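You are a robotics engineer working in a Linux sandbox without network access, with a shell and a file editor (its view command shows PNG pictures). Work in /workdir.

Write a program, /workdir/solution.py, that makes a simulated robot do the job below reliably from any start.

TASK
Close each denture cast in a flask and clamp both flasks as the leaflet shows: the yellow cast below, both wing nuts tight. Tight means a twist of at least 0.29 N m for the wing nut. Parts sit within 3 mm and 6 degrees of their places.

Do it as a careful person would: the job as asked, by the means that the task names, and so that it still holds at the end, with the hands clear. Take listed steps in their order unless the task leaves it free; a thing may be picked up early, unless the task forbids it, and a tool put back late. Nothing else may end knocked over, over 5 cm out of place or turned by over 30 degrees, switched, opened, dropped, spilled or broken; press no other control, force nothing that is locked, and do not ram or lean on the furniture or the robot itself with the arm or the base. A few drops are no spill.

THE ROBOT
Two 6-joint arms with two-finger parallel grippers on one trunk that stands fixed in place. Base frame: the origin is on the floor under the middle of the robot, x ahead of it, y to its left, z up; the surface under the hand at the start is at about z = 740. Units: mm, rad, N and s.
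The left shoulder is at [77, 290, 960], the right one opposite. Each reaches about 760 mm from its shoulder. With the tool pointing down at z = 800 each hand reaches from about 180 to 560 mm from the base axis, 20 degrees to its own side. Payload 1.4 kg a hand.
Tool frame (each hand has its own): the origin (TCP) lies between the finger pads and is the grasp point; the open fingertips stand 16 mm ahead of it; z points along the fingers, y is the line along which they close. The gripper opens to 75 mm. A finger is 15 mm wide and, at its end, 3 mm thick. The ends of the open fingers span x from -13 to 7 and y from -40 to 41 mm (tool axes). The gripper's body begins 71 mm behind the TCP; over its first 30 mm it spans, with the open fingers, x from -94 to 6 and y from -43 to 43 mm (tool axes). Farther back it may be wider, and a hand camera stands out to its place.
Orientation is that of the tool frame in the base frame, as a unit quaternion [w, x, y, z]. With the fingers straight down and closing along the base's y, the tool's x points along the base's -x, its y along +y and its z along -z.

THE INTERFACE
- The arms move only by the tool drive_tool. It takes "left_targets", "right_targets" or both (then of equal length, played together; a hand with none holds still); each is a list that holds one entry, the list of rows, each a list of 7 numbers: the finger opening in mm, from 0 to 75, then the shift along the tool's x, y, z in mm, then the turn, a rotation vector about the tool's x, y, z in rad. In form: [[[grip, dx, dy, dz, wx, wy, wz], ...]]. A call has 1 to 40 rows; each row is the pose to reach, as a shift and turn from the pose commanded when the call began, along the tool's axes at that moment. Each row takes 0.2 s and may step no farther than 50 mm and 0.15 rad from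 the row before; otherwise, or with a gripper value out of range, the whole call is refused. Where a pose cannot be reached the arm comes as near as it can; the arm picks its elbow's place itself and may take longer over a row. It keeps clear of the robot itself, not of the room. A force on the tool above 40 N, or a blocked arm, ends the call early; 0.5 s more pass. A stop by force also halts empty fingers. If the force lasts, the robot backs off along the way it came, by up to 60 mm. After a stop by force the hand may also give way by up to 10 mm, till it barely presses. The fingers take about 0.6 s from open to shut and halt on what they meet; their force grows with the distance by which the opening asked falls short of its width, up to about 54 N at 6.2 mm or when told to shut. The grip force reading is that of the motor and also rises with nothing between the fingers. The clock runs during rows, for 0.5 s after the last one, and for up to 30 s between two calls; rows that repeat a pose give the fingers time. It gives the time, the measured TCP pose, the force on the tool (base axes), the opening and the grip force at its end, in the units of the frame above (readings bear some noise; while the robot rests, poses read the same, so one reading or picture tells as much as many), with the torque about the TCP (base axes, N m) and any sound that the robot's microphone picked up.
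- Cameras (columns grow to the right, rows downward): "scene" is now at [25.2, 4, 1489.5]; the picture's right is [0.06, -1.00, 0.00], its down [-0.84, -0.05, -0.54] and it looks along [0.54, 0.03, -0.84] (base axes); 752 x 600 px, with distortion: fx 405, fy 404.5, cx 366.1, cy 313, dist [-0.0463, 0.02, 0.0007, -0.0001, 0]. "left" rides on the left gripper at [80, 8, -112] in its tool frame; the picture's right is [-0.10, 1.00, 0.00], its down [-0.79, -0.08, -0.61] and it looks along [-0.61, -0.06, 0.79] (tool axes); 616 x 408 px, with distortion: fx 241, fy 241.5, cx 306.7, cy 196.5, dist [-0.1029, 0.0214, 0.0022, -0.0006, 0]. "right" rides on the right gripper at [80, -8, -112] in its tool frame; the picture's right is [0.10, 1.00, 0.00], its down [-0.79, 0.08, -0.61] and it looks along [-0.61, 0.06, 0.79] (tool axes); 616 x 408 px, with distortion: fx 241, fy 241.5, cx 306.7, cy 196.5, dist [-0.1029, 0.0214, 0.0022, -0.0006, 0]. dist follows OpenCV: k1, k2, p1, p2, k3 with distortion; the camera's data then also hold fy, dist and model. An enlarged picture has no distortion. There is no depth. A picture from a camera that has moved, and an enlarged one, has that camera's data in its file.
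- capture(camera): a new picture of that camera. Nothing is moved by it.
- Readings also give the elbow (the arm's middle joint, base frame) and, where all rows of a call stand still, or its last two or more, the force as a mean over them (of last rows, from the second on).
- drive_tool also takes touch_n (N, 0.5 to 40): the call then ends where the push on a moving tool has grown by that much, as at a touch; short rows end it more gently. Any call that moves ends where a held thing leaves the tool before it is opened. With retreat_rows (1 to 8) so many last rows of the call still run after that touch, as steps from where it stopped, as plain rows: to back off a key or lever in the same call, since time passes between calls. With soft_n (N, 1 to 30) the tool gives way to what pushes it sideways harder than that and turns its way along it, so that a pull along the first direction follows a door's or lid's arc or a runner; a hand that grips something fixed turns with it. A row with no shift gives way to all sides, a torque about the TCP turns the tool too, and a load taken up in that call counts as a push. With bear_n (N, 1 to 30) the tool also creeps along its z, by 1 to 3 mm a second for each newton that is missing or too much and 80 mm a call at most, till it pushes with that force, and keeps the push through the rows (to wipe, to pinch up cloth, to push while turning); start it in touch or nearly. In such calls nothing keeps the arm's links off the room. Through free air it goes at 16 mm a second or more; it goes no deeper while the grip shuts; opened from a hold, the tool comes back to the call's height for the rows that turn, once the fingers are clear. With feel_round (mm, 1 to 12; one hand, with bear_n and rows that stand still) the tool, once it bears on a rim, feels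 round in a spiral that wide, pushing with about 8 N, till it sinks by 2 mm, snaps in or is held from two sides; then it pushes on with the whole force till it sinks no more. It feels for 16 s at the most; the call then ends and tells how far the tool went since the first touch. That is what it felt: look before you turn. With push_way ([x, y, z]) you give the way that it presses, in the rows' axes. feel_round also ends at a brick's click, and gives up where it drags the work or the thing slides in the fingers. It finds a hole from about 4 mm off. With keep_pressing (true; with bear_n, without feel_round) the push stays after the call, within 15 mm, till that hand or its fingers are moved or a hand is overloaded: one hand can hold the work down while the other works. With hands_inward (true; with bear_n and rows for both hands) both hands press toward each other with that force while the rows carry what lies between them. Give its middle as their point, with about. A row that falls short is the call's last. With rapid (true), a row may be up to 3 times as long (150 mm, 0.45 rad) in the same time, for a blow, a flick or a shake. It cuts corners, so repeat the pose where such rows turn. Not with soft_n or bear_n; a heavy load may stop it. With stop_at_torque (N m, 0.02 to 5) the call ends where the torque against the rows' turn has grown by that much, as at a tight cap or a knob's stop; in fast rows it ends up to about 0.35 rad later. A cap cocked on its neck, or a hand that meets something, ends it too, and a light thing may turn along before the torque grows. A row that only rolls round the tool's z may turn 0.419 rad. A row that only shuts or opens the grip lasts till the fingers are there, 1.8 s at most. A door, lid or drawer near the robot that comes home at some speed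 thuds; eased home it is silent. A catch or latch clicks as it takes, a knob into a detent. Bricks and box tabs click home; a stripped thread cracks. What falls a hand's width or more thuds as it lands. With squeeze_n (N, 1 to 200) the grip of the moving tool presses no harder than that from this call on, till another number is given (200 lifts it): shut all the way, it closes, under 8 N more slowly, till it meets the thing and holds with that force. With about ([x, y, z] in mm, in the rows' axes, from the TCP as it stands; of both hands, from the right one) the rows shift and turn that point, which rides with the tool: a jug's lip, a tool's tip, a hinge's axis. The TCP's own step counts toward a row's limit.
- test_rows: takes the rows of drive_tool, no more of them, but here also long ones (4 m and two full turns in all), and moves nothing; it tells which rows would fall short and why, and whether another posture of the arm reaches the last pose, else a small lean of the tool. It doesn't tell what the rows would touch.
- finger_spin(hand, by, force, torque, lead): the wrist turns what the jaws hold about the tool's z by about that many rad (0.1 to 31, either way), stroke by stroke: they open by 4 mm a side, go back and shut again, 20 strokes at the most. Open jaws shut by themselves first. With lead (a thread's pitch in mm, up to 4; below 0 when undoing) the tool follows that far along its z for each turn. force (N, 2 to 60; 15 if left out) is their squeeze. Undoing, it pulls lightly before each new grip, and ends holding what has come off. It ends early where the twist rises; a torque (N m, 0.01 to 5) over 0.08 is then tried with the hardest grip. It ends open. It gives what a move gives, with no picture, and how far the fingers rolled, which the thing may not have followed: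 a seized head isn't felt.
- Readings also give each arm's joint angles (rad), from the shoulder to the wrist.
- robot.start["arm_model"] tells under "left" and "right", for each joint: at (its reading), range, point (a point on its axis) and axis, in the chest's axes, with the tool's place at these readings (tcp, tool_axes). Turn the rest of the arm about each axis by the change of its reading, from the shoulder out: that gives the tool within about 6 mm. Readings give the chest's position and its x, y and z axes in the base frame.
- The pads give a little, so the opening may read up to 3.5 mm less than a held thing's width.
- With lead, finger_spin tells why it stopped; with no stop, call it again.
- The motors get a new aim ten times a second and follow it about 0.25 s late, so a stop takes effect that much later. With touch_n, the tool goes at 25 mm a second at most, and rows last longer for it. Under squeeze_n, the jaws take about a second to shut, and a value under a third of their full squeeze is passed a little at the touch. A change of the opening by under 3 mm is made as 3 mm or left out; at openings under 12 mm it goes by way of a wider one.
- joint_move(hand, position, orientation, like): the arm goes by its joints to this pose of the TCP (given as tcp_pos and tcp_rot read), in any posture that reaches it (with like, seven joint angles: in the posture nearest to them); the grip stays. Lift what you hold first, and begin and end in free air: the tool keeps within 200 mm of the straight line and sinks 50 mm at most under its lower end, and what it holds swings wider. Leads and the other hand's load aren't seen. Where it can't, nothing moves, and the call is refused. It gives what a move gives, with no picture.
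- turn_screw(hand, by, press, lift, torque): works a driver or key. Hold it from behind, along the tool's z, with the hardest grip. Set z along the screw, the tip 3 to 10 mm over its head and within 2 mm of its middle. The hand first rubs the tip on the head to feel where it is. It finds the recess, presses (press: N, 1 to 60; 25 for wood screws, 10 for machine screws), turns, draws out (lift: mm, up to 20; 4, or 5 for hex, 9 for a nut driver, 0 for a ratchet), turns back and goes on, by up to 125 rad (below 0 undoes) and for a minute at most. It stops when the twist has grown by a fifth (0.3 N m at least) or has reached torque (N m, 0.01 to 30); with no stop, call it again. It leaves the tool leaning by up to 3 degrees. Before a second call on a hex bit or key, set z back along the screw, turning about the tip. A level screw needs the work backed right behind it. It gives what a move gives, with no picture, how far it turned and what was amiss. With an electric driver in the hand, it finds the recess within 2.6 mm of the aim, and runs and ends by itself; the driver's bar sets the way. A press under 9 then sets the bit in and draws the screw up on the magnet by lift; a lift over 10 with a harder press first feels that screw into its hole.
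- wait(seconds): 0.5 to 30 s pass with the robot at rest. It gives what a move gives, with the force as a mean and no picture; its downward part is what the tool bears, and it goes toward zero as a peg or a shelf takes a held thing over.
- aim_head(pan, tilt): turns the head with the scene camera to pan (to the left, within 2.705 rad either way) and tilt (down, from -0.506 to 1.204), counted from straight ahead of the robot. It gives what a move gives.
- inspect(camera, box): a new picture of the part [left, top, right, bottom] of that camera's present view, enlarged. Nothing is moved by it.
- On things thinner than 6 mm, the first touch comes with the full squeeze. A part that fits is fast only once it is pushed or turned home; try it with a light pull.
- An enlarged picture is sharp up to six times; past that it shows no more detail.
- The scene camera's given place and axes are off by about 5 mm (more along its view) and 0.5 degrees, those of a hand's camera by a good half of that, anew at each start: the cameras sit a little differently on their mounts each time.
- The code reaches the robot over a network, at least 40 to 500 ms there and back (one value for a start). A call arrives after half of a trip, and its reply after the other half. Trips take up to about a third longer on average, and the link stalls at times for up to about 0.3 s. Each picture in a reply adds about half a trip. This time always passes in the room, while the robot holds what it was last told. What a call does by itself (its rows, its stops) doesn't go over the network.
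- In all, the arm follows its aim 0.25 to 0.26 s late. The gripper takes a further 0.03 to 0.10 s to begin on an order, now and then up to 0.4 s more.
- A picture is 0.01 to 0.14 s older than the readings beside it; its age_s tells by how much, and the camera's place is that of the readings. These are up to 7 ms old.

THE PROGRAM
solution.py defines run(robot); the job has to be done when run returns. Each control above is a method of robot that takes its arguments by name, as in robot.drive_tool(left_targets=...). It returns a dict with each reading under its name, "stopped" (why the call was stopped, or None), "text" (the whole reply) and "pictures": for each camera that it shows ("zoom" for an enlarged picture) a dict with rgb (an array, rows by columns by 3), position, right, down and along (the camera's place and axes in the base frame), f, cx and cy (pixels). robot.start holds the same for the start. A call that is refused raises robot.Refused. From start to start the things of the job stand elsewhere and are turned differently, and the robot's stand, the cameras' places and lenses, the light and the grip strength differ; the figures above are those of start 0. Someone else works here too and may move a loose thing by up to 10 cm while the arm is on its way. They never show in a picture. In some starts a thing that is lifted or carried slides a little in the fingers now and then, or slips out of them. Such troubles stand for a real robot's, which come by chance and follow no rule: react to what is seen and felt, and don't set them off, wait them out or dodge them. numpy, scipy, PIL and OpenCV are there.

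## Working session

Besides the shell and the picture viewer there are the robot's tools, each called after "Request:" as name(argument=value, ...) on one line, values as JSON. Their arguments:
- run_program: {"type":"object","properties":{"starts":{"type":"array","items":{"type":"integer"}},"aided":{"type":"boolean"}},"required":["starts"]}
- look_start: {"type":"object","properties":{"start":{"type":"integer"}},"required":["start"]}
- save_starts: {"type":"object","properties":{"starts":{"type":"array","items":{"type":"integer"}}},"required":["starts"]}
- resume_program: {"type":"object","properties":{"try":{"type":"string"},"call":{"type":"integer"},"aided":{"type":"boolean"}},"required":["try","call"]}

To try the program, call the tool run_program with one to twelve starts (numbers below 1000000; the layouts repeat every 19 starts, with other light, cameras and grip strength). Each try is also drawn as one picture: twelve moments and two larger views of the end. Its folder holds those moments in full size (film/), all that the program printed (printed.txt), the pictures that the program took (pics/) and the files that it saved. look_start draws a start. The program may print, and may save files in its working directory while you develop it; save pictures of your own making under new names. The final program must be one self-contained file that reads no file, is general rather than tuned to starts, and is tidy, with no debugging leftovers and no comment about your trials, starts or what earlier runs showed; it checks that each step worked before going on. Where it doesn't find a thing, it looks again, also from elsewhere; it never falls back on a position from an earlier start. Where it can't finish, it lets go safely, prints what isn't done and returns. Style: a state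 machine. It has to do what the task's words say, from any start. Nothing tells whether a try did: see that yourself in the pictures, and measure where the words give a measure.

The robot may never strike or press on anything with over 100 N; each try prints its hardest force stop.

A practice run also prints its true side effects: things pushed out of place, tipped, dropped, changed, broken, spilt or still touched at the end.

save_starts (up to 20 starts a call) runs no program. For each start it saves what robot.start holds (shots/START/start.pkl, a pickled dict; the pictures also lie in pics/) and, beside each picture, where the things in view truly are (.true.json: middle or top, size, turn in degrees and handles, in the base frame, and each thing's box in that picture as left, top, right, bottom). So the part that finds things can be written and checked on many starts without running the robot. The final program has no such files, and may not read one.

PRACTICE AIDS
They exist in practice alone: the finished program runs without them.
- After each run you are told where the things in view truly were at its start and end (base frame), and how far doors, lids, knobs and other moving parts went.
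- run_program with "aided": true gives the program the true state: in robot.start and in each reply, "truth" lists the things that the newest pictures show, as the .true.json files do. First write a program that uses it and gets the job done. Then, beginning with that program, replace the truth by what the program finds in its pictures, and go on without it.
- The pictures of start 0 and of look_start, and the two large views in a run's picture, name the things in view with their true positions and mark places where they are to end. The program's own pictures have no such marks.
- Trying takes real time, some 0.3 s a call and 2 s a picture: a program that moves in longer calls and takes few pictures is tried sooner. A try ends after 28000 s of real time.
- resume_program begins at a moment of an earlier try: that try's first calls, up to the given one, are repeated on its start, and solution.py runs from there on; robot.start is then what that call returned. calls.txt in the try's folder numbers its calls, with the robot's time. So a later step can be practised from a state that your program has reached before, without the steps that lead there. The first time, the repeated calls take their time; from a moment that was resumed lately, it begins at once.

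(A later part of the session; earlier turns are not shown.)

```bash
cd /workdir/dev; cat see.py eyes.py
```

```text
from room import *
# ---------------------------------------------------------------- finding parts on the table

CELL = 2.5
GRID = np.stack(np.meshgrid(np.arange(150, 900, CELL), np.arange(-800, 650, CELL), indexing='ij'), -1)
WITHIN_REACH = np.min([norm(GRID - (60, 300 * side), axis=2) for side in (1, -1)], 0) < 780
MAIN_COLOUR = {'clamp': SLATE, 'bottom': BRASS, 'ring': BRASS, 'lid': BRASS, 'yellow cast': GUM, 'blue cast': GUM,
               'plate': STEEL, 'yoke': RED, 'spring': GREEN, 'nut': (110, 110, 113)}
# The turn after which a part looks the same again.
PERIOD = {'plate': math.pi, 'yoke': math.pi, 'nut': math.pi, 'spring': 1e-3}
ON_TABLE = (0.1, 0.05, 0.05)


def disc(radius):
    n = 2 * int(radius / CELL) + 1
    return cv2.getStructuringElement(cv2.MORPH_ELLIPSE, (n, n))


def cell_of(xy):
    return tuple(np.clip(np.round((np.asarray(xy)[..., :2] - GRID[0, 0]) / CELL).astype(int), 0,
                         np.array(GRID.shape[:2]) - 1).T)


def from_above(views, known=()):
    """The table as seen from above, relative to the bench's colour; NaN where hidden or known."""
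    points = np.dstack([GRID, np.full(GRID.shape[:2], TABLE + 10)])
    above, nearest = np.full(points.shape, np.nan), np.full(GRID.shape[:2], np.inf)
    for view in views:
        pixels = view.project(points)
        seen = view.shows(pixels.reshape(-1, 2)).reshape(nearest.shape)
        rgb = view.sample(pixels)
        some = rgb[seen & WITHIN_REACH]
        if len(some) < 200:
            continue
        low, high = np.percentile(some.min(1), (60, 90))
        view.bench = np.median(some[(some.min(1) >= low) & (some.min(1) <= high)], 0)
        rgb /= view.bench
        light = cv2.morphologyEx(cv2.medianBlur(rgb.min(2) * seen, 5), cv2.MORPH_CLOSE, np.ones((41, 41)))
        rgb /= np.clip(cv2.blur(light, (15, 15)), 0.7, 1.2)[..., None]
        off_centre = np.where(seen, abs(pixels / view.size - 0.5).max(2), np.inf)
        better = off_centre < nearest
        above[better], nearest[better] = rgb[better], off_centre[better]
    covered = np.zeros(nearest.shape, np.uint8)
    for body in known:
        cloud = body.cloud[body.cloud[:, 2] < views[0].T[2, 3] - 60]
        covered[cell_of(views[0].on_level(views[0].project(cloud), TABLE + 10))] = 1
    above[ndimage.binary_fill_holes(cv2.dilate(covered, disc(9)))] = np.nan
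    return above


def unlike_bench(above):
    return np.clip(norm(contrast(200 * above, np.full(3, 200.0)), axis=2) / 0.12 - 0.5, 0, 1)


def candidates(above, kind):
    """Places where the part's colour shows with bare bench around it, the best first."""
    shape = SHAPES[kind]
    tint = contrast(200 * above, np.array(MAIN_COLOUR[kind]) * 0.9)
    hue = norm(contrast(np.array(MAIN_COLOUR[kind]), np.array(BENCH))[1:])
    unlike = np.nan_to_num(unlike_bench(above), nan=0.15)
    like = np.nan_to_num(np.exp(-norm(tint / (0.6, 0.2 + 0.6 * hue, 0.2 + 0.3 * hue), axis=2) ** 2)) * unlike
    half = shape.high[:2] - shape.middle[:2] + (0, 5)
    span = CELL * np.arange(-int(half.max() / CELL) - 12, int(half.max() / CELL) + 13)
    offsets = np.stack(np.meshgrid(span, span, indexing='ij'), -1)
    response = np.zeros(like.shape)
    for yaw in np.arange(0, math.pi, rad(15 if half[0] > 60 else 180)):
        beyond = norm(np.maximum(abs(offsets @ rot_z(yaw)[:2, :2]) - half + 10, 0), axis=2) - 10
        inner, outer = (beyond < 0) * 1.0, (abs(beyond - 20) < 8) * 1.0
        response = np.maximum(response, cv2.filter2D(like, -1, inner / inner.sum())
                              * (1 - 1.3 * cv2.filter2D(unlike, -1, outer / outer.sum())))
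    response = ndimage.gaussian_filter(response, 2)
    peaks = (response == ndimage.maximum_filter(response, int(1.5 * half[0] / CELL))) & (response > 0.04) & WITHIN_REACH
    return GRID[peaks][np.argsort(-response[peaks])]


def best_view(views, point):
    return min(views, key=lambda view: abs(view.project(point) / view.size - 0.5).max())


def filling(view, body, others):
    """The share of a body's area that shows in its colours."""
    pixels = view.project(body.cloud[::1 + len(body.shape.cloud) // 400])
    _, colour = trace(view, [body, *others], pixels)
    seen = view.sample(pixels[None])[0] / view.bench * BENCH
    hue = norm(contrast(colour, np.array(BENCH))[:, 1:], axis=1)[:, None]
    tolerance = (0.2, 0.1, 0.1) + 0.4 * hue + (colour.max(1, keepdims=True) < 140) * (0.3, 0, 0)
    return float(np.mean(np.exp(-norm(contrast(seen, colour) / tolerance, axis=1) ** 2) * view.shows(pixels)))


def match(view, kind, xy, others, reach=16.0):
    """The best fit of an upright part near a place, with the share of its edges that show."""
    shape = FROM_AFAR[kind]
    grain = norm(view.T[:3, 3] - (*xy, TABLE)) / view.f
    scale = int(2 ** np.clip(round(math.log2(min(4.0, shape.radius / 10) / grain)), 0, 3))
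    steps = np.arange(-reach, reach + 1, 3.0)
    steps = np.stack(np.meshgrid(steps, steps, 0), -1).reshape(-1, 3)
    found = []
    for yaw in np.arange(0, PERIOD.get(kind, 2 * math.pi), rad(12) if shape.radius < 70 else rad(6)):
        body = Body(kind, flat(*xy, yaw) @ shift(*-shape.middle[:2]), shape)
        edges = Edges(view, body, (), 150)
        if len(edges) > 8:
            score = edges.score(view.project(apply(body.T, edges.points)[:, None] + steps), scale)
            body.move(shift(*steps[score.argmax()]) @ body.T)
            found.append((score.max() / (edges.weights.sum() + 3), body))
    fits = []
    for _, body in sorted(found, key=lambda item: -item[0])[:4]:
        sweep([(view, body)], body, information((2, 2, *ON_TABLE, 5)), others, 200)
        refine([(view, body)], {body: (levelled(body.T), information((5, 5, 3, 0.1, 0.1, 5)))}, others, (3, 2))
        share, seen = support([(view, body)], others)
        fits.append((share * seen / (seen + 3) * math.sqrt(filling(view, body, others)), Body(kind, body.T)))
    return max(fits, key=lambda fit: fit[0], default=(0, None))


def levelled(T, z=TABLE):
    return flat(T[0, 3], T[1, 3], yaw_of(T), z)


def overlap(body, others):
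    return any(body.shape.hull.distance(apply(inv(body.T), other.cloud)) < -4 for other in others)


def search(views, kinds, known):
    """Finds parts of these kinds, one for each entry, apart from the known ones."""
    above = from_above(views, known)
    fits = []
    for kind in dict.fromkeys(kinds):
        rivals = sum(MAIN_COLOUR[other] == MAIN_COLOUR[kind] for other in kinds)
        for xy in candidates(above, kind)[:rivals + 3]:
            fits.append(match(best_view(views, np.array([*xy, TABLE])), kind, xy, known))
    found, wanted = [], list(kinds)
    for share, body in sorted(fits, key=lambda fit: -fit[0]):
        if body: body.share = share  #DBG
        if share > 0.42 and body.kind in wanted and not overlap(body, [*known, *found]):
            wanted.remove(body.kind)
            found.append(body)
    search.fits = fits  #DBG
    return found


def tidy_up(views, bodies):
    """Fits the head camera and the parts together, with the parts flat on the table."""
    camera = views[0].camera
    priors = {body: (levelled(body.T), information((20, 20, *ON_TABLE, 10))) for body in bodies}
    priors[camera] = (camera.T, information((3, 3, 7, 0.5, 0.5, 0.3)))
    refine([(best_view(views, body.middle), body) for body in bodies], priors, bodies, (3, 3, 2))
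    for body in bodies:
        body.move(levelled(body.T))


def chart(views, bodies):
    """How far each cell lies within the free table, and points on what else stands there."""
    above = from_above(views, bodies)
    unlike = unlike_bench(above)
    bare, marked = cv2.morphologyEx(np.uint8(unlike < 0.3), cv2.MORPH_OPEN, disc(20)), np.uint8(unlike > 0.6)
    for body in bodies:
        centre = tuple(int(k) for k in cell_of(body.middle)[::-1])
        cv2.circle(bare, centre, int(0.5 * body.shape.radius / CELL), 1, -1)
        cv2.circle(marked, centre, int(40 / CELL), 0, -1)
    labels, _ = ndimage.label(cv2.dilate(bare, disc(30)))
    bare &= labels == np.bincount(labels[bare > 0]).argmax()
    table = cv2.fillConvexPoly(np.zeros_like(bare), cv2.convexHull(cv2.findNonZero(bare)), 1)
    marked = cv2.morphologyEx(marked & cv2.erode(table, disc(12)), cv2.MORPH_CLOSE, np.ones((15, 15)))
    marked = cv2.morphologyEx(marked, cv2.MORPH_OPEN, np.ones((9, 25)))
    labels, count = ndimage.label(cv2.dilate(marked, disc(45)))
    for label in range(1, count + 1):
        cv2.fillConvexPoly(marked, cv2.convexHull(cv2.findNonZero(marked & (labels == label))), 1)
    rim = GRID[(marked > cv2.erode(marked, disc(3))) & (GRID[..., 0] > 500)]
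    rim = thinned(level(rim, 0), 12)[:, :2]
    eye = views[0].T[:2, 3]
    leaning = [level(rim + 0.2 * z * unit(rim - eye), TABLE + z) for z in range(0, 280, 14)]
    return CELL * ndimage.distance_transform_edt(np.pad(table & ~marked, 1))[1:-1, 1:-1], np.vstack(leaning)
from see import *
# ---------------------------------------------------------------- what is known, and how it is kept true

# The leaflet's steps: the part, the height of its seat, and how far above that its guide begins.
STEPS = [('bottom', 13.7, 4), ('yellow cast', 19.7, 7), ('ring', 35.6, 5), ('lid', 62.3, 5),
         ('bottom', 72.8, 0), ('blue cast', 78.8, 7), ('ring', 94.7, 5), ('lid', 121.4, 5),
         ('plate', 131.9, 63.9), ('spring', 141.7, 54.1), ('spring', 141.7, 54.1), ('yoke', 171.7, 24.1),
         ('nut', 192.6, 3.2), ('nut', 192.6, 3.2)]


class Bench:
    """The table: the clamp with what rides on it, the loose parts, and the room between them."""

    def __init__(self):
        self.clamp, self.loose = None, []
        self.free, self.tall = None, np.empty((0, 3))

    @property
    def stack(self):
        return [self.clamp, *self.clamp.riders] if self.clamp else []

    @property
    def bodies(self):
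        return self.stack + self.loose

    def cloud(self, *without):
        return np.vstack([SHOULDER_PLATE, self.tall] + [body.cloud for body in self.bodies if body not in without])

    def missing(self):
        kinds = ['clamp'] + [kind for kind, _, _ in STEPS]
        for body in self.bodies:
            kinds.remove(body.kind)
        return kinds

    def add(self, bodies):
        for body in bodies:
            if body.kind == 'clamp':
                self.clamp = body
            else:
                self.loose.append(body)


def track(view, body, scene, spread):
    """Follows a body that may have shifted on the table; false if the view shows that it is gone."""
    pairs, before = [(view, one) for one in [body, *body.riders]], body.T
    if support(pairs, scene)[1] < 10:
        return True
    info = information((spread, spread, *ON_TABLE, spread))
    sweep(pairs, body, info, scene, int(150 * spread))
    refine(pairs, {body: (body.T, information((spread, spread, 2, 0.1, 0.1, spread)))}, scene, (3, 2))
    share, _ = support(pairs, scene)
    step = gap(body.T, before) * (1, 1, 0, 0, 0, 1)
    body.move(nudged(before, step) if share > 0.45 else before)
    return share > 0.45


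class Eyes:
    """Takes pictures, and corrects the bench and the arms by them."""

    def __init__(self, robot, bench):
        self.robot, self.bench = robot, bench
        self.lenses = dict(robot.start['pictures'])
        self.head, self.head_error = robot.start['head pan, tilt'], np.eye(4)

    def whole(self, name, camera):
        return View(self.robot.capture(camera=name)['pictures'][name], camera)

    def enlarged(self, name, camera, points, margin=10):
        lens = self.lenses[name]
        local, size = apply(inv(camera.T), points), np.array(lens['rgb'].shape[1::-1])
        xy = np.clip(local[:, :2] / np.maximum(local[:, 2:], 10), -1.3, 1.3)
        square = (xy ** 2).sum(1, keepdims=True)
        k1, k2 = (0, 0) if lens.get('dist') is None else lens['dist'][:2]
        pixels = (lens['cx'], lens['cy']) + lens['f'] * xy * (1 + k1 * square + k2 * square ** 2)
        low = np.clip(pixels.min(0) - margin, 0, size - 70)
        high = np.clip(pixels.max(0) + margin, low + 70, size)
        box = [int(edge) for edge in (*low, *high)]
        return View(self.robot.inspect(camera=name, box=box)['pictures']['zoom'], camera)

    def survey(self, turn=0.0):
        """Goes over the table with the head's camera; the arms must be out of its way."""
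        bench, stated = self.bench, stated_pose(self.lenses['scene'])
        if turn:
            self.robot.aim_head(pan=self.head[0] + turn, tilt=self.head[1])
            stated = stated_pose(self.robot.capture(camera='scene')['pictures']['scene'])
        camera = Frame(stated @ self.head_error)
        views = [self.enlarged('scene', camera, block(260, 800, y - 260, y + 260, TABLE, TABLE)) for y in (-500, -90, 320)]
        if turn:
            self.robot.aim_head(pan=self.head[0], tilt=self.head[1])
        if bench.clamp:
            view = best_view(views, bench.clamp.middle)
            if not any(track(view, bench.clamp, bench.bodies, spread) for spread in (5, 15, 40)) and not bench.clamp.riders:
                bench.clamp = None
        bench.loose = [part for part in bench.loose if track(best_view(views, part.middle), part, bench.bodies, 5)]
        bench.add(search(views, bench.missing(), bench.bodies))
        if bench.free is None and bench.bodies:
            tidy_up(views, bench.bodies)
            self.head_error = inv(stated) @ camera.T
            bench.free, bench.tall = chart(views, bench.bodies)
        for view in views: shot('survey', view, bench.bodies)  #DBG
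        log('survey missing', bench.missing())  #DBG

    def hand(self, arm):
        """The hand's camera where the readings put it, with the hand's bodies as its riders."""
        tool = arm.tool()
        riders = [Body('finger', tool @ shift(y=sign * arm.opening / 2), FINGERS[sign]) for sign in FINGERS]
        riders.append(Body('palm', tool, PALM))
        if arm.held:
            arm.held.move(tool @ arm.hold)
            riders.append(arm.held)
        return Frame(tool @ arm.mount, riders)

    def calibrate(self, arm):
        """Finds how the camera sits on its hand, from the open fingers."""
        camera = self.hand(arm)
        fingers, camera.riders = camera.riders[:2], []
        view = self.enlarged(arm.name, camera, apply(arm.tool(), block(-8, 8, -45, 45, -25, 22)), 12)
        pairs, info = [(view, finger) for finger in fingers], information((1.7, 1.7, 1.7, 0.2, 0.2, 0.2))
        priors = {camera: (camera.T, info)}
        sweep(pairs, camera, info, fingers)
        refine(pairs, priors, fingers, (6, 4, 3))
        log('calibrate', deg(gap(inv(arm.tool()) @ camera.T, arm.mount)), support(pairs, fingers)); shot('fingers', view, fingers)  #DBG
        if support(pairs, fingers)[0] > 0.4:
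            arm.mount = inv(arm.tool()) @ camera.T

    def locate(self, arm, view, bodies, loose=()):
        """Fits a hand's camera to the bodies; those in loose may have shifted a little."""
        camera, (T, covariance, _) = view.camera, arm.camera()
        scene, pairs = self.bench.bodies + camera.riders, [(view, body) for body in bodies]

        def fit(widening):
            info = np.linalg.inv(covariance + widening * np.linalg.inv(information((1.5, 1.5, 1, 0.3, 0.3, 0.3))))
            sweep(pairs, camera, info, scene, 1200, 240)
            priors = {camera: (T, np.linalg.inv(widening * covariance))}
            priors.update({body: (body.T, information((1.5, 1.5, *ON_TABLE, 1.5))) for body in loose})
            H = refine(pairs, priors, scene, (4, 3, 2), 300)
            share, seen = support(pairs, scene)
            log(f'  locate {arm.name[0]} w{widening} f{view.f:.0f} share {share:.2f} seen {seen:.0f}', deg(gap(camera.T, T)))  #DBG
            return share * (seen > 12), np.linalg.inv(H)[:6, :6] / widening

        remaining = best_of(map(fit, (1, 3, 9)), [camera, *loose], 0.42, 0.28) if bodies else None
        if remaining is not None:
            arm.learn(camera.T, remaining)
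        return remaining is not None

    def look_around(self, arm, part=None):
        """Takes a hand's bearings from all it sees, and follows a part that is not where it was."""
        bench, view = self.bench, self.whole(arm.name, self.hand(arm))
        near = [body for body in bench.bodies
                if norm(body.middle - view.T[:3, 3]) < 420 and view.shows(view.project(body.cloud[::20])).any()]
        found = self.locate(arm, view, near, [body for body in near if body in bench.loose])
        if part and not track(view, part, bench.bodies + view.camera.riders, 4):
            found = False
            if part in bench.loose:
                bench.loose.remove(part)
                bench.add(search([view], [part.kind], bench.bodies + view.camera.riders))
        shot('around', view, bench.bodies + view.camera.riders)  #DBG
        return found

    def look_at(self, arm, bodies, points):
        """Takes a hand's bearings from these bodies in a close view of the points."""
        view = self.enlarged(arm.name, self.hand(arm), points)
        found = self.locate(arm, view, bodies)
        shot('at', view, self.bench.bodies + view.camera.riders)  #DBG
        return view if found else None

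    def overlook(self, arm):
        """Takes a hand's bearings from how the head's camera shows its load over the clamp."""
        stack, hand, (T, covariance, _) = self.bench.stack, self.hand(arm), arm.camera()
        head = Frame(stated_pose(self.lenses['scene']) @ self.head_error)
        view = self.enlarged('scene', head, np.vstack([arm.held.cloud, stack[0].cloud]), 4)
        scene, seat, load = self.bench.bodies + hand.riders, [(view, body) for body in stack], [(view, arm.held)]
        priors = {hand: (T, np.linalg.inv(covariance)), head: (head.T, information((2, 2, 5, 0.15, 0.15, 0.3)))}
        sweep(seat, head, priors[head][1], scene)
        sweep(load, hand, priors[hand][1] / 4, scene)
        H = refine(seat + load, priors, scene, (4, 3, 2), 300)
        log('  overlook', deg(gap(hand.T, T)), support(seat, scene), support(load, scene)); shot('over', view, scene)  #DBG
        if min(support(seat, scene)[0], support(load, scene)[0]) < 0.2:
            return False
        arm.learn(hand.T, np.linalg.inv(H)[:6, :6])
        return True

    def fit_part(self, view, part, info, spreads, good, enough):
        """Fits a part within ever wider spreads of its pose; false if the view does not show it there."""
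        scene, pairs, before = self.bench.bodies + view.camera.riders, [(view, part)], part.T

        def fit(spread):
            sweep(pairs, part, info / spread ** 2, scene)
            refine(pairs, {part: (before, info / spread ** 2)}, scene, (4, 3, 2))
            share, seen = support(pairs, scene)
            log(f'  {"held" if part in view.camera.riders else "judge"} s{spread} share {share:.2f} seen {seen:.0f}', deg(gap(part.T, before)))  #DBG
            return share, True

        found = best_of(map(fit, spreads), [part], good, enough)
        shot('fit' if found else 'unfit', view, scene)  #DBG
        return bool(found)

    def feel_out(self, arm, view):
        """Fits the held part in its hand; false if the view does not show it there."""
        part, tool = arm.held, view.T @ inv(arm.mount)
        lever = np.cross(np.eye(3), tool[:3, 3] - part.T[:3, 3]).T
        at_tool = np.kron(np.eye(2), tool[:3, :3].T) @ np.block([[np.eye(3), lever], [np.zeros((3, 3)), np.eye(3)]])
        part.move(tool @ arm.hold)
        info = at_tool.T @ information((1.5, 0.7, 1.5, 1.2, 2, 1.2)) @ at_tool
        found = self.fit_part(view, part, info, (1, 2.5, 5), 0.42 if part.kind == 'spring' else 0.55, 0.34)
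        arm.hold = inv(tool) @ part.T
        return found


def shot(name, view, bodies):  #DBG
    import pickle  #DBG
    DBG['n'] += 1  #DBG
    log(f'  shot {DBG["n"]} {name}')  #DBG
    pickle.dump((cv2.imencode('.jpg', view.rgb.astype(np.uint8), [1, 95])[1], view.f, view.centre, view.T, [(b.kind, b.T, b.shape is FINGERS[1] or (b.kind == 'finger' and b.shape.middle[1] > 0)) for b in bodies], DBG.get('truth')), open(f's{DBG["n"]:03d}.pkl', 'wb'))  #DBG

def truth_near(p):  #DBG
    t = min(DBG.get('truth') or [], key=lambda t: norm(np.array(t.get('centre', (0, 0, 0))) - p), default=None)  #DBG
    return t and ('TRUE', t['name'], t['centre'], t['yaw'], t['tilt'], t['foot_top_z'])  #DBG
```

```bash
cd /workdir/dev; cat parts.py room.py
```

```text
from mdl import *
# Each part stands on z = 0.  The flask's flat back faces +y, and the posts stand on the x axis.

FLASK = mirrored([(15.9, -43.7), (35.8, -30.8), (47.7, 0.1), (47.7, 26.5), (38.1, 40.8)])
CAST = mirrored([(0, -30.5), (20.4, -23.1), (33.4, 12.8), (25.9, 27.8)])
POSTS = (-68.0, 68.0)
POST_TOP = 196.0


def flask(z, grow=0.0):
    return outline(FLASK, z, grow, 8.7)


def clamp_shape():
    shape = solid(Shape(), [outline(rectangle(85.8, 55.5), z, 0, 11.2) for z in (0, 13.4)], SLATE)
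    shape.loft([flask(13.4, 6.2), flask(17.4, 6.2), flask(17.4, 3.6), flask(14.1, 0.9), flask(13.4, 0.9)], SLATE)
    for x in POSTS:
        solid(shape, [circle(4.85, 13.4, x), circle(4.85, 192.3, x), circle(4.1, 192.3, x), circle(4.1, 195.6, x)],
              STEEL, mute=(3,))
    return shape.finish()


def bottom_shape():
    loops = [flask(0), flask(21.8), flask(21.8, -4.1), flask(26.7, -5.8), flask(26.7, -7.1), flask(12.5, -7.1)]
    return solid(Shape(), loops, [BRASS] * 6 + [PLASTER]).finish()


def ring_shape():
    return tube(Shape(), [flask(0), flask(31.8), flask(31.8, -3.75), flask(0, -3.75)], BRASS).finish()


def lid_shape():
    window = np.clip(flask(0)[:, :2], (-29, -16), (29, 16))
    shape = tube(Shape(), [flask(0, -4.6), flask(5.2, -3.9), flask(5.2), flask(10.5), level(window, 10.5),
                           level(window, 5.2)], BRASS)
    return solid(shape, [outline(rectangle(7, 16), z) for z in (5.2, 10.5)], BRASS).finish()


def bar_shape(width, height, rounding, colour):
    shape = solid(Shape(), [outline(rectangle(83, width / 2), z, 0, rounding) for z in (0, height)], colour)
    for x in POSTS:
        shape.loft([circle(r, height + 0.05, x) for r in (6.7, 5.7, 0)], [colour, tuple(0.35 * np.array(colour))])
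    return shape.finish()


def spring_shape():
    loops = [circle(r, z) for r, z in ((8.6, 0), (10.1, 2), (10.1, 28), (8.6, 30), (8.1, 30), (6.6, 28), (6.6, 0))]
    colours = [GREEN] * 4 + [(48, 88, 58), (36, 70, 44), GREEN]
    return tube(Shape(), loops, colours, smooth=(0, 1, 2, 3, 4, 6)).finish(1.5)


def nut_shape(top, smooth):
    """Bright steel: its top is light when seen from the side, and dark where it mirrors the hand."""
    shape = solid(Shape(), [circle(9.9, 0), circle(9.9, 12.25), circle(5.25, 12.25), circle(5.25, 0.5)],
                  [STEEL, STEEL, top, (110, 110, 110), (61, 61, 61)], smooth=smooth)
    x, z = np.array([(9.2, 1.3), (17.1, 5.6), (23.7, 17.2), (22.2, 22.7), (15.6, 22.2), (8.9, 11.5)]).T
    for sign in (1, -1):
        solid(shape, [np.column_stack([sign * x, np.full(6, sign * y), z]) for y in (1.95, -1.95)], [STEEL, top, STEEL],
              smooth=(1, 2))
    return shape.finish(1.5)


def arch(t):
    """A point of the row of teeth, with the ways along and across it."""
    along = unit(np.array([25.3 * math.cos(t), 46.9 * math.sin(t), 0]))
    return np.array([25.3 * math.sin(t), 24.9 - 46.9 * math.cos(t), 0]), along, np.cross(UP, along)


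def cast_shape(colour):
    tiers = [outline(CAST, z, grow, 4) for z, grow in ((0, 0), (10.5, 0), (10.5, -2.8), (7.6, -2.8))]
    shape = solid(Shape(), tiers, colour, smooth=(3, 4))
    section = circle(1, 0, n=10)
    gum = [point + np.outer(6.55 * section[:, 0], across) + np.outer(14.5 + 6.75 * section[:, 1], UP)
           for point, _, across in map(arch, np.linspace(-1.58, 1.58, 15))]
    solid(shape, gum, GUM, smooth=range(2, 15))
    palate = np.array([arch(t)[0][:2] for t in np.linspace(-1.38, 1.38, 7)])
    solid(shape, [level(palate, 7.6), level(palate, 18.2)], GUM)
    teeth = [(0.16, 4.5, 2.4), (0.41, 3.5, 2.4), (0.64, 3.9, 3.2), (0.84, 4.1, 4), (1.03, 4.1, 4), (1.22, 4.9, 5), (1.42, 4.9, 5)]
    for t, length, width in teeth:
        z, height = (23, 4.6) if t < 0.7 else (21.3, 3.9)
        for point, along, across in (arch(t), arch(-t)):
            frame = pose(np.column_stack([length * along, width * across, height * UP]), point + z * UP)
            crown = [apply(frame, circle(r, z, n=8)) for r, z in ((0.85, -0.7), (1.04, 0), (0.9, 0.6), (0.5, 1))]
            solid(shape, crown, TOOTH, smooth=range(9))
    return shape.finish()


def finger_shape(sign):
    """A finger in the tool's frame, its pad on y = 0."""
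    sections = [(-62, -90, 4, 24, 16), (-48, -66, 4, 24, 14), (-38, -46.3, 4.1, 18.8, 10.6), (-14.1, -28.8, 7.6, 6.3, 5),
                (13.3, -9.9, 7, 1.7, 2.6), (16, -5, 4.7, 1.8, 1.8)]
    loops = [level(np.array([(back, 0), (front, 0), (front, sign * thick), (back, sign * thin)][::sign]), z)
             for z, back, front, thick, thin in sections]
    return solid(Shape(), loops, BLACK, smooth=range(9)).finish(1.5)


SHAPES = {'clamp': clamp_shape(), 'bottom': bottom_shape(), 'ring': ring_shape(), 'lid': lid_shape(),
          'yellow cast': cast_shape(YELLOW), 'blue cast': cast_shape(BLUE), 'plate': bar_shape(48, 9.7, 10, STEEL),
          'yoke': bar_shape(25.8, 11.6, 8.5, RED), 'spring': spring_shape(), 'nut': nut_shape((92, 92, 95), (1, 2))}
FROM_AFAR = {**SHAPES, 'nut': nut_shape(STEEL, ())}
FINGERS = {sign: finger_shape(sign) for sign in (1, -1)}


from arm import *
# ---------------------------------------------------------------- room to move


def block(x0, x1, y0, y1, z0, z1):
    return [(x, y, z) for x in (x0, x1) for y in (y0, y1) for z in (z0, z1)]


FINGER_CORNERS = FINGERS[1].faces.reshape(-1, 3)
FINGER_TIP = Hull(FINGER_CORNERS[FINGER_CORNERS[:, 2] > -15])
FINGER_ROOT = Hull(np.vstack([FINGER_CORNERS[FINGER_CORNERS[:, 2] < -14], block(-90, 6, 0, 24, -71, -62)]))
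HOUSING = [Hull(block(-94, 6, -43, 43, -101, -64)),
           Hull(np.vstack([circle(32, z, -44, n=8) for z in (-100, -200)] + [block(-95, -73, -25, 25, -115, -100)]))]
CAMERAS = {side: [Hull(apply(pose(rot_y(-0.66), (80, 8 * side, -112)), block(-14, 14, -14, 14, -20, 6))),
                  Hull(block(-20, -10, -6, 6, -132, -118) + block(75, 85, 8 * side - 6, 8 * side + 6, -132, -118))]
           for side in (1, -1)}
LINK_RADIUS = 48.0
PALM = solid(Shape(), [outline(rectangle(52, 48), z) - (44, 0, 0) for z in (-100, -55)], BLACK).finish()
SHOULDER_PLATE = np.mgrid[110:153:14, -415:416:10, 870:895:12].reshape(3, -1).T.astype(float)


def hand_points(arm, T, opening):
    """Corners of the hand, to stand for it as an obstacle."""
    finger = FINGERS[1].cloud[::3] + (0, opening / 2, 0)
    rest = [hull.corners for hull in HOUSING + CAMERAS[arm.side]]
    middles = [(corners[:, None] + corners).reshape(-1, 3) / 2 for corners in rest]
    return apply(T, np.vstack([finger, finger * (1, -1, 1)] + middles))


def finger_room(T, opening, cloud):
    """The distance from the fingertips to the nearest of the points."""
    local = apply(inv(T), cloud)
    local[:, 1] = abs(local[:, 1]) - opening / 2
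    return FINGER_TIP.distance(local)


def hand_room(side, T, opening, cloud):
    """The distance from the hand above its fingertips to the points and to the table."""
    local = apply(inv(T), cloud)
    local = local[norm(local - (-20, 0, -100), axis=1) < 190]
    hulls = HOUSING + CAMERAS[side]
    room = min(hull.distance(local) for hull in hulls)
    corners = np.vstack([hull.corners for hull in hulls] + [block(-90, 6, -opening / 2 - 24, opening / 2 + 24, -71, -62)])
    local[:, 1] = abs(local[:, 1]) - opening / 2
    return min(room, FINGER_ROOT.distance(local) + 3, apply(T, corners)[:, 2].min() - TABLE)


def link_room(side, q, cloud):
    """The distance from the forearm and the wrist to the points."""
    (_, elbow, forearm, wrist), _ = links(side, q)
    outward = rot_z(q[0]) @ rot_y(q[1] + q[2] + q[3] - math.pi)[:, 0]
    cloud = cloud[cloud[:, 2] > min(forearm[2], wrist[2], wrist[2] + 45 * outward[2]) - LINK_RADIUS - 40]
    room = 60.0
    for a, b in ((elbow, forearm), (forearm, wrist), (wrist, wrist + 45 * outward)):
        along = np.clip((cloud - a) @ (b - a) / ((b - a) @ (b - a)), 0, 1)
        room = min(room, norm(cloud - a - along[:, None] * (b - a), axis=1).min(initial=999) - LINK_RADIUS)
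    return room


def travel_room(arm, q, cloud):
    """The distance from the arm, and from what it holds, to the points and to the table."""
    T = arm.tool(q)
    cloud = cloud[(cloud[:, 2] > TABLE + 60) | (abs(cloud - T[:3, 3]).max(1) < (220 if T[2, 3] < TABLE + 170 else 0))]
    tips = apply(T, block(-6, 6, -arm.grip / 2 - 3, arm.grip / 2 + 3, 15, 16))
    opening = max(arm.grip, arm.opening)
    room = min(finger_room(T, opening, cloud), hand_room(arm.side, T, opening, cloud),
               link_room(arm.side, q, cloud), tips[:, 2].min() - TABLE)
    if arm.held:
        carried, hull = T @ arm.hold, arm.held.shape.hull
        room = min(room, hull.distance(apply(inv(carried), cloud)), apply(carried, hull.corners)[:, 2].min() - TABLE)
    return room


# ---------------------------------------------------------------- grasps


class Grasp:
    """A tool pose in a part's frame, with the part's width there and the opening to come and go with.

    The closing fingers may turn the part; closed is the tool's pose after that.
    """

    def __init__(self, spot, heading, pitch, width, play, cost=0.0, fit_to_place=True, turn=0.0):
        R = rot_z(heading) @ rot_y(-pitch) @ DOWN
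        lowest = (FINGER_TIP.corners * (1, 0, 1) @ R[2]).min()
        self.T = pose(R, (*(spot[:2] - 10 * R[:2, 2]), spot[2] - lowest))
        self.closed, self.depth = pose(rot_z(-turn)) @ self.T, spot[2]
        self.width, self.opening = width, min(width + 2 * play, 75.0)
        self.pitch, self.cost = pitch, cost + 2.5 * abs(pitch)
        self.fit_to_place = fit_to_place and abs(pitch) < rad(25)


def pinches(kind):
    """Where a part can be pinched: fingertip spot, closing direction, width, play, cost, fitness for placing."""
    across, along = math.pi / 2, 0.0
    if kind in ('ring', 'bottom'):
        wall, z = (3.9, 17.0) if kind == 'ring' else (7.1, 14.5)
        for a, b in zip(FLASK, np.roll(FLASK, -1, 0)):
            length, way = norm(b - a), unit(b - a)
            inward = np.array([-way[1], way[0]])
            for offset in [] if length < 20 else [0] if length < 60 else [0, -10, 10, -20, 20]:
                spot = (a + b) / 2 + offset * way + wall / 2 * inward
                yield (*spot, z), math.atan2(inward[1], inward[0]), wall, 8, 0.4 * (length < 30) + abs(offset) / 50, True
    elif kind == 'lid':
        yield (0, 0, 2), along, 14, 7.5, 0, True
        for sign in (1, -1):
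            yield (38.4 * sign, 7, 2), along, 18.7, 8, 1, False
            yield (18 * sign, 28.4, 2), across, 24.8, 8, 1, False
    elif kind in ('plate', 'yoke'):
        for x in (0, -12, 12, -25, 25, -45, 45):
            yield (x, 0, 1.5), across, 48 if kind == 'plate' else 26, 10, abs(x) / 25, abs(x) < 20
    elif kind.endswith('cast'):
        yield (0, 13, 14.5), along, 61, 7, 0, True
        yield (0, -4.5, 14), across, 48, 9, 1.5, False
    elif kind == 'spring':
        for heading in np.arange(12) * math.pi / 12:
            yield (0, 0, 11), heading, 20.6, 10, 0, True
            yield (0, 0, 18), heading, 20.6, 10, 0.5, False
    elif kind == 'nut':
        yield (0, 0, 3), across, 20, 10, 0, True
        yield (0, 0, 13), along, 47.4, 9, 1, False
        for sign in (1, -1):
            yield (17 * sign, 0, 11), across, 4, 10, 0.7, False


def all_grasps(kind):
    for spot, closing, width, play, cost, fit in pinches(kind):
        for heading in (closing - math.pi / 2, closing + math.pi / 2):
            for pitch in np.radians([0, -10, 10, -20, 20, -30, 30, -38, 38, 44, 50, 55, 58]):
                yield Grasp(np.array(spot, float), heading, pitch, width, play, cost, fit and (kind != 'nut' or not pitch))
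    if kind == 'nut':
        for heading, askew, (pitch, z) in itertools.product((0, math.pi), np.radians([17, -17, 35, -35, 52, -52]),
                                                            ((rad(44), 3), (rad(50), 3), (rad(52), 5), (rad(54), 7.6))):
            turn = askew - np.clip(askew, -rad(18), rad(18))
            yield Grasp(np.array([0.0, 0, z]), heading + askew, pitch, 20, 10 + 15 * abs(turn), 1.5 + 2 * abs(turn), False, turn)


def grasps_of(kind):
    cloud = SHAPES[kind].cloud
    fitting = [grasp for grasp in all_grasps(kind)
               if finger_room(grasp.T, grasp.opening, cloud[cloud[:, 2] > grasp.depth - 0.5]) > 1
               and hand_room(1, shift(z=TABLE) @ grasp.T, grasp.opening, cloud + TABLE * UP) > 3]
    return sorted(fitting, key=lambda grasp: grasp.cost)


GRASPS = {kind: grasps_of(kind) for kind in SHAPES if kind != 'clamp'}
```

```bash
cd /workdir/dev; cat arm.py geo.py
```

```text
from vis import *
# ---------------------------------------------------------------- arms

DOWN = np.diag([-1.0, 1.0, -1.0])
WRIST_TO_TCP = np.array([44.0, 0.0, 166.3])
LOWEST = np.array([-2.3, -1.3, 0.45, -1.535, -1.535, -2.058])
HIGHEST = np.array([2.3, 2.05, 3.05, 1.535, 1.535, 2.058])
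STIFFNESS = np.array([80.0, 80.0, 80.0, 10.0, 10.0, 10.0])
FRICTION = np.array([7.5, 27.0, 19.0, 19.0, 20.0, 16.0]) / 1000
PRELOAD = np.array([5.0, 0.0, 0.0, 8.0, 8.0, 7.0]) / 1000
SCATTER = np.array([1.8, 3.5, 3.0, 3.0, 2.0, 2.0]) / 1000
WEIGHT = {'bottom': 5.4, 'ring': 2.9, 'lid': 4.0, 'yellow cast': 1.2, 'blue cast': 1.2, 'plate': 5.5, 'yoke': 3.5}
# Spreads of an arm's errors: its joints' zeros, its base, its tool, and what changes with posture.
ARM_ERRORS = np.array([0.022] * 6 + [4.5] * 3 + [0.012] * 3 + [1.0] * 3 + [0.004] * 3 + [1.3, 1.3, 0.8] + [0.003] * 3)


def links(side, q):
    """Where shoulder, elbow, forearm's end and wrist are, and the tool's pose."""
    swing, pitch = rot_z(q[0]), rot_y(q[1] + q[2] + q[3] - math.pi)
    shoulder = np.array([60.0, 300.0 * side, 960.0]) + 20 * swing[:, 0]
    elbow = shoulder + swing @ rot_y(q[1]) @ (0, 0, 264)
    forearm = elbow + swing @ rot_y(q[1] + q[2] - math.pi / 2) @ (245, 0, 60)
    wrist = forearm - 74 * swing @ pitch[:, 2]
    R = swing @ pitch @ rot_x(q[4]) @ rot_z(q[5]) @ DOWN
    return np.array([shoulder, elbow, forearm, wrist]), pose(R, wrist + R @ WRIST_TO_TCP)


def forward(side, q):
    return links(side, q)[1]


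def inverse(side, T):
    """The joint angles for a tool pose, or None if it is too far."""
    x, y, z = T[:3, 3] - T[:3, :3] @ WRIST_TO_TCP - (60, 300 * side, 960)
    swing = math.atan2(y, x)
    M = rot_z(-swing) @ T[:3, :3] @ DOWN
    pitch = math.atan2(M[0, 2], M[2, 2])
    r, z = math.hypot(x, y) - 20 + 74 * math.sin(pitch), z + 74 * math.cos(pitch)
    upper, lower = 264, math.hypot(245, 60)
    cosine = (r * r + z * z - upper ** 2 - lower ** 2) / (2 * upper * lower)
    if abs(cosine) > 1:
        return None
    bend = math.acos(cosine)
    lean = math.atan2(r, z) - math.atan2(lower * math.sin(bend), upper + lower * cosine)
    elbow = bend + math.atan2(60, 245)
    return np.array([swing, lean, elbow, wrap(pitch + math.pi - lean - elbow), math.asin(np.clip(-M[1, 2], -1, 1)),
                     math.atan2(M[1, 0], M[1, 1])])


def jacobian(side, q):
    T = forward(side, q)
    return np.column_stack([gap(forward(side, q + step), T) for step in 1e-5 * np.eye(6)]) / 1e-5


def leeway(q):
    """How far the joints are from their limits, with room left to overcome friction."""
    return -9.0 if q is None else float((np.minimum(q - LOWEST, HIGHEST - q) - FRICTION).min())


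def stretch(q):
    """From 0 for a bent elbow to 1 for one so straight that it can't be steered well."""
    return min(max(1.0 - q[2], 0) / 0.35, 1.0)


class Arm:
    """An arm's readings, what is known of its errors and friction, and what it holds."""

    def __init__(self, name, start):
        self.name, self.side = name, 1 if name == 'left' else -1
        self.errors, self.doubt = np.zeros(len(ARM_ERRORS)), np.diag(ARM_ERRORS ** 2)
        self.q = None
        self.read(start)
        self.aim, self.adrift, self.grip = self.q.copy(), True, 75.0
        self.mount = inv(forward(self.side, self.q)) @ stated_pose(start['pictures'][name])
        self.friction, self.sag, self.load_sag = FRICTION.copy(), np.zeros(6), np.zeros(6)
        self.held, self.hold = None, None

    def read(self, reply):
        angles = reply[self.name + '_joint angles']
        q = np.array([-self.side * angles[0], angles[1], angles[3], angles[4],
                      self.side * (angles[5] - math.pi / 2), self.side * angles[6]])
        J = jacobian(self.side, q)[:3]
        miss = reply[self.name + '_tcp_pos'] - forward(self.side, q)[:3, 3]
        q += J.T @ np.linalg.solve(J @ J.T + 2e4 * np.eye(3), miss)
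        if self.q is not None:
            travel = norm(q - self.q)
            keep = np.ones(len(ARM_ERRORS))
            keep[18:] = math.exp(-travel / 1.5 - 0.05 * min(travel / 0.01, 1))
            self.errors *= keep
            self.doubt = self.doubt * np.outer(keep, keep) + np.diag((1 - keep ** 2) * ARM_ERRORS ** 2)
        self.q, self.opening = q, reply[self.name + '_opening']
        self.force = np.array(reply[self.name + '_ft_force'])
        self.torque = np.array(reply[self.name + '_wrist_torque'])

    def frames(self, errors):
        base = shift(60, 300 * self.side, 960)
        return nudged(base, errors[6:12]) @ inv(base), nudged(np.eye(4), errors[12:18])

    def tool(self, q=None, errors=None):
        """Where the tool truly is at these readings."""
        errors = self.errors if errors is None else errors
        base, tip = self.frames(errors)
        return nudged(base @ forward(self.side, (self.q if q is None else q) + errors[:6]) @ tip, errors[18:])

    def joints(self, T):
        """The readings at which the tool truly has this pose, or None."""
        base, tip = self.frames(self.errors)
        q = inverse(self.side, inv(base) @ nudged(T, -self.errors[18:]) @ inv(tip))
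        return None if q is None else q - self.errors[:6]

    def nearest(self, T):
        """Readings for a pose, with the fingers tipped outward as little as the reach demands; or None."""
        axis = np.cross(self.outward(T[:3, 3]), UP)
        tipped = (self.joints(nudged(T, np.r_[0, 0, 0, rad(pitch) * axis])) for pitch in np.arange(0, 12, 0.5))
        return next((q for q in tipped if q is not None and q[3] < HIGHEST[3] - 0.03 and q[2] > LOWEST[2] + 0.2), None)

    def outward(self, point):
        return unit((point - np.array([60, 300 * self.side, 0])) * (1, 1, 0))

    def camera(self, q=None):
        """The hand camera's pose, its covariance, and how it depends on the arm's errors."""
        T = self.tool(q) @ self.mount
        J = np.column_stack([gap(self.tool(q, self.errors + step) @ self.mount, T) / step.sum()
                             for step in np.diag(0.01 * ARM_ERRORS)])
        return T, J @ self.doubt @ J.T, J

    def learn(self, T, covariance):
        """Takes in the camera's pose as fitted to a picture, with camera() as the prior."""
        _, before, J = self.camera()
        gain = self.doubt @ J.T @ np.linalg.inv(before)
        for _ in range(2):
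            self.errors += gain @ gap(T, self.tool() @ self.mount)
        self.doubt -= gain @ (before - covariance) @ gain.T

    def motion(self, point, q=None):
        """How a point that rides with the tool shifts, and how the tool turns, with each joint."""
        q = self.q if q is None else q
        J = jacobian(self.side, q + self.errors[:6])
        J[:3] += np.cross(J[3:].T, point - self.tool(q)[:3, 3]).T
        return J

    def strain(self, force, point, q=None):
        """How far the commands must lead the joints for the tool to exert a force."""
        return self.motion(point, q)[:3].T @ force / 1000 / STIFFNESS

    def neutral(self, q):
        """The command that holds the arm and its load at these readings."""
        if not self.held:
            return q + self.sag
        middle = apply(self.tool(q) @ self.hold, self.held.shape.middle)
        return q + self.sag + self.load_sag + self.strain(WEIGHT.get(self.held.kind, 0) * UP, middle, q)

    def aims(self, path):
        """The commands that make the joints follow a path of readings in spite of friction."""
        steps = np.diff(np.vstack([self.q, path]), axis=0)
        return np.array([self.neutral(q) for q in path]) + self.friction * np.sign(steps) * (abs(steps) > 1e-5)

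    def adapt(self, start, path):
        """Learns sag and friction from where a free move has ended."""
        before = np.vstack([start, path])[-4:][0]
        way = np.sign(path[-1] - before) * (abs(path[-1] - before) > 0.002)
        miss = np.clip(path[-1] - self.q, -0.015, 0.015)
        sag = self.load_sag if self.held else self.sag
        sag[:] = np.clip(sag + 0.35 * miss * abs(way), -0.06, 0.06)
        self.friction = np.clip(self.friction + 0.2 * miss * way, 0.5 * FRICTION, 1.6 * FRICTION)


class Stopped(Exception):
    """A move ended early."""


class Drive:
    """Sends joint paths to the robot as rows."""

    def __init__(self, robot):
        self.robot = robot
        self.arms = [Arm(name, robot.start) for name in ('left', 'right')]
        for arm in self.arms:
            self.anchor(arm)

    def note(self, reply):
        for arm in self.arms:
            arm.read(reply)
        return reply

    def anchor(self, arm):
        """Makes the commanded pose known, by commanding the pose that the arm has."""
        arm.aim = np.clip(arm.neutral(arm.q), LOWEST, HIGHEST)
        T = forward(arm.side, arm.aim)
        try:
            self.note(self.robot.joint_move(hand=arm.name, position=T[:3, 3].tolist(),
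                                            orientation=np.roll(Rotation.from_matrix(T[:3, :3]).as_quat(), 1).tolist()))
            arm.adrift = False
        except self.robot.Refused:
            log('ANCHOR REFUSED')  #DBG
            arm.adrift = True

    def send(self, aims, **options):
        """Plays the commands {arm: joint angles}, one a row, or more rows where a step is too long.

        Returns whether the robot took them all as they were.
        """
        arms = list(aims)
        count = max(len(aims[arm]) for arm in arms)
        last, steps = np.array([arm.aim for arm in arms]), []
        for k in range(count):
            goal = np.clip([aims[arm][min(k, len(aims[arm]) - 1)] for arm in arms], LOWEST, HIGHEST)
            gaps = np.array([gap(forward(arm.side, a), forward(arm.side, b)) for arm, a, b in zip(arms, goal, last)])
            length = max(norm(gaps[:, :3], axis=1).max() / 44, norm(gaps[:, 3:], axis=1).max() / 0.12)
            n = 1 + int(length / (3 if options.get('rapid') else 1))
            steps += list(np.linspace(last, goal, n + 1)[1:])
            last = goal
        while steps:
            origins = [inv(forward(arm.side, arm.aim)) for arm in arms]
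            rows = []
            while steps and len(rows) < 40 and not (rows and norm(np.array(rows[-1])[:, 4:], axis=1).max() > 1.8):
                last = steps.pop(0)
                rows.append([[float(arm.grip), *gap(origin @ forward(arm.side, q), np.eye(4)).tolist()]
                             for arm, origin, q in zip(arms, origins, last)])
            targets = {arm.name + '_targets': [[row[k] for row in rows]] for k, arm in enumerate(arms)}
            reply = self.note(self.robot.drive_tool(**targets, **options))
            DBG['reply'] = reply  #DBG
            short = 'out of reach' in reply['text']
            for arm, q in zip(arms, last):
                arm.aim = q
                if reply['stopped'] or short or arm.adrift:
                    self.anchor(arm)
            if reply['stopped'] or short and steps:
                raise Stopped(reply['stopped'] or 'the arm fell short')
        return not short

    def follow(self, paths, free=True, **options):
        """Moves the arms along {arm: readings, one a row} and rests them there."""
        aims, starts = {}, {arm: arm.q for arm in paths}
        for arm, path in paths.items():
            moving = arm.aims(path)
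            aims[arm] = np.vstack([moving, moving[-1], arm.neutral(path[-1]) + PRELOAD])
            still = abs(path - arm.q).max(0) < 4e-4
            aims[arm][:, still] = arm.aim[still]
        as_planned = self.send(aims, **options)
        for arm, path in paths.items():
            log(f'  f {arm.name[0]} n{len(path)}', (arm.q - path[-1]) * 1000, 'mm', gap(arm.tool(), arm.tool(path[-1]))[:3], arm.held and arm.held.kind, arm.force)  #DBG
            if free and as_planned:
                arm.adapt(starts[arm], path)

    def grip(self, arms, opening, squeeze=200):
        for arm in arms:
            arm.grip = opening
        self.send({arm: [arm.aim] for arm in arms}, squeeze_n=squeeze)

    def relax(self, arms):
        self.send({arm: [arm.neutral(arm.q)] for arm in arms})


def eased(length, stride):
    """Shares of a way, one a row, that start and end gently."""
    count = int(length / stride + 2 * min(math.sqrt(length / stride), 1.5)) + 1
    speed = np.minimum(np.minimum(np.arange(1, count + 1), np.arange(count, 0, -1)), 3.0)
    return np.cumsum(speed) / speed.sum()


def swing(arm, start, goal):
    """A path that is straight in the joints."""
    a, b = forward(arm.side, start), forward(arm.side, goal)
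    step = gap(b, a)
    length = max(norm(step[:3]) / (28 if arm.held else 40), norm(step[3:]) / 0.11, abs(goal - start).max() / 0.11)
    return start + np.outer(eased(length, 1), goal - start)


def reached(arm, poses, start=None):
    """The path through some tool poses, as far as the arm reaches."""
    path = [arm.q if start is None else start]
    for q in map(arm.nearest, poses):
        path.append(path[-1] if q is None else np.clip(q, LOWEST, HIGHEST))
    return np.array(path[1:])


def straight(arm, T, stride=15.0):
    """A path that is straight for the tool."""
    start = arm.tool()
    step = gap(T, start)
    return reached(arm, [nudged(start, share * step) for share in eased(norm(step[:3]) + 200 * norm(step[3:]), stride)])


def correction(q, J, miss, weights):
    """The step of as few joints as pays that removes a miss; J tells what each joint does to it."""
    scatter = SCATTER + 0.015 * stretch(q) * np.eye(6)[2]
    best, least = np.zeros(6), norm(weights @ miss) ** 2 - 1
    for choice in itertools.product((False, True), repeat=6):
        chosen = np.flatnonzero(choice)
        if len(chosen):
            A = weights @ J[:, chosen]
            step = np.linalg.solve(A.T @ A + 100 * np.eye(len(chosen)), A.T @ weights @ miss)
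            cost = norm(weights @ miss - A @ step) ** 2 + norm(A * scatter[chosen]) ** 2
            if cost < least:
                best, least = np.zeros(6), cost
                best[chosen] = step
    return best


"""Packs two denture flasks and clamps them.  Units: mm, rad, N, s."""
import itertools
import math

import cv2
import numpy as np
from scipy import ndimage
from scipy.sparse.csgraph import dijkstra
from scipy.spatial import ConvexHull, cKDTree
from scipy.spatial.transform import Rotation

# ---------------------------------------------------------------- poses

TABLE = 740.0
UP = np.array([0.0, 0.0, 1.0])
rad = math.radians
norm = np.linalg.norm


def rot(vector):
    return cv2.Rodrigues(np.asarray(vector, float))[0]


def rotvec(R):
    skew = np.array([R[2, 1] - R[1, 2], R[0, 2] - R[2, 0], R[1, 0] - R[0, 1]]) / 2
    sine, cosine = norm(skew), (np.trace(R) - 1) / 2
    if sine < 1e-6:
        return skew if cosine > 0 else cv2.Rodrigues(np.ascontiguousarray(R))[0].ravel()
    return skew * math.atan2(sine, cosine) / sine


def rot_x(a):
    c, s = math.cos(a), math.sin(a)
    return np.array([[1, 0, 0], [0, c, -s], [0, s, c]])


def rot_y(a):
    c, s = math.cos(a), math.sin(a)
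    return np.array([[c, 0, s], [0, 1, 0], [-s, 0, c]])


def rot_z(a):
    c, s = math.cos(a), math.sin(a)
    return np.array([[c, -s, 0], [s, c, 0], [0, 0, 1]])


def pose(R=None, p=(0, 0, 0)):
    T = np.eye(4)
    if R is not None:
        T[:3, :3] = R
    T[:3, 3] = p
    return T


def shift(x=0.0, y=0.0, z=0.0):
    return pose(None, (x, y, z))


def flat(x, y, yaw, z=TABLE):
    return pose(rot_z(yaw), (x, y, z))


def inv(T):
    return pose(T[:3, :3].T, -T[:3, :3].T @ T[:3, 3])


def apply(T, points):
    return np.asarray(points, float) @ T[:3, :3].T + T[:3, 3]


def nudged(T, step):
    """T shifted by step[:3] and turned about its own origin by step[3:], along the outer axes."""
    return pose(rot(step[3:]) @ T[:3, :3], T[:3, 3] + step[:3])


def gap(T, start):
    """The step that nudges start onto T."""
    return np.concatenate([T[:3, 3] - start[:3, 3], rotvec(T[:3, :3] @ start[:3, :3].T)])


def yaw_of(T):
    return math.atan2(T[1, 0] - T[0, 1], T[0, 0] + T[1, 1])


def tilt_of(T):
    return math.acos(np.clip(T[2, 2], -1, 1))


def wrap(a, period=2 * math.pi):
    return (a + period / 2) % period - period / 2


def unit(v):
    return v / np.maximum(norm(v, axis=-1, keepdims=True), 1e-9)


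DBG = {'n': 0}  #DBG
np.set_printoptions(linewidth=200, suppress=True, precision=1, floatmode='fixed')  #DBG
def log(*a):  #DBG
    import time  #DBG
    t = DBG.setdefault('t0', time.time())  #DBG
    f = DBG.get('f') or DBG.setdefault('f', open('log.txt', 'w', buffering=1))  #DBG
    print(f"{time.time() - t:4.0f} c{DBG.get('calls', 0)}", *[round(x, 2) if isinstance(x, float) else x for x in a], file=f)  #DBG
def deg(g): return g * [1, 1, 1, 57.3, 57.3, 57.3]  #DBG
```

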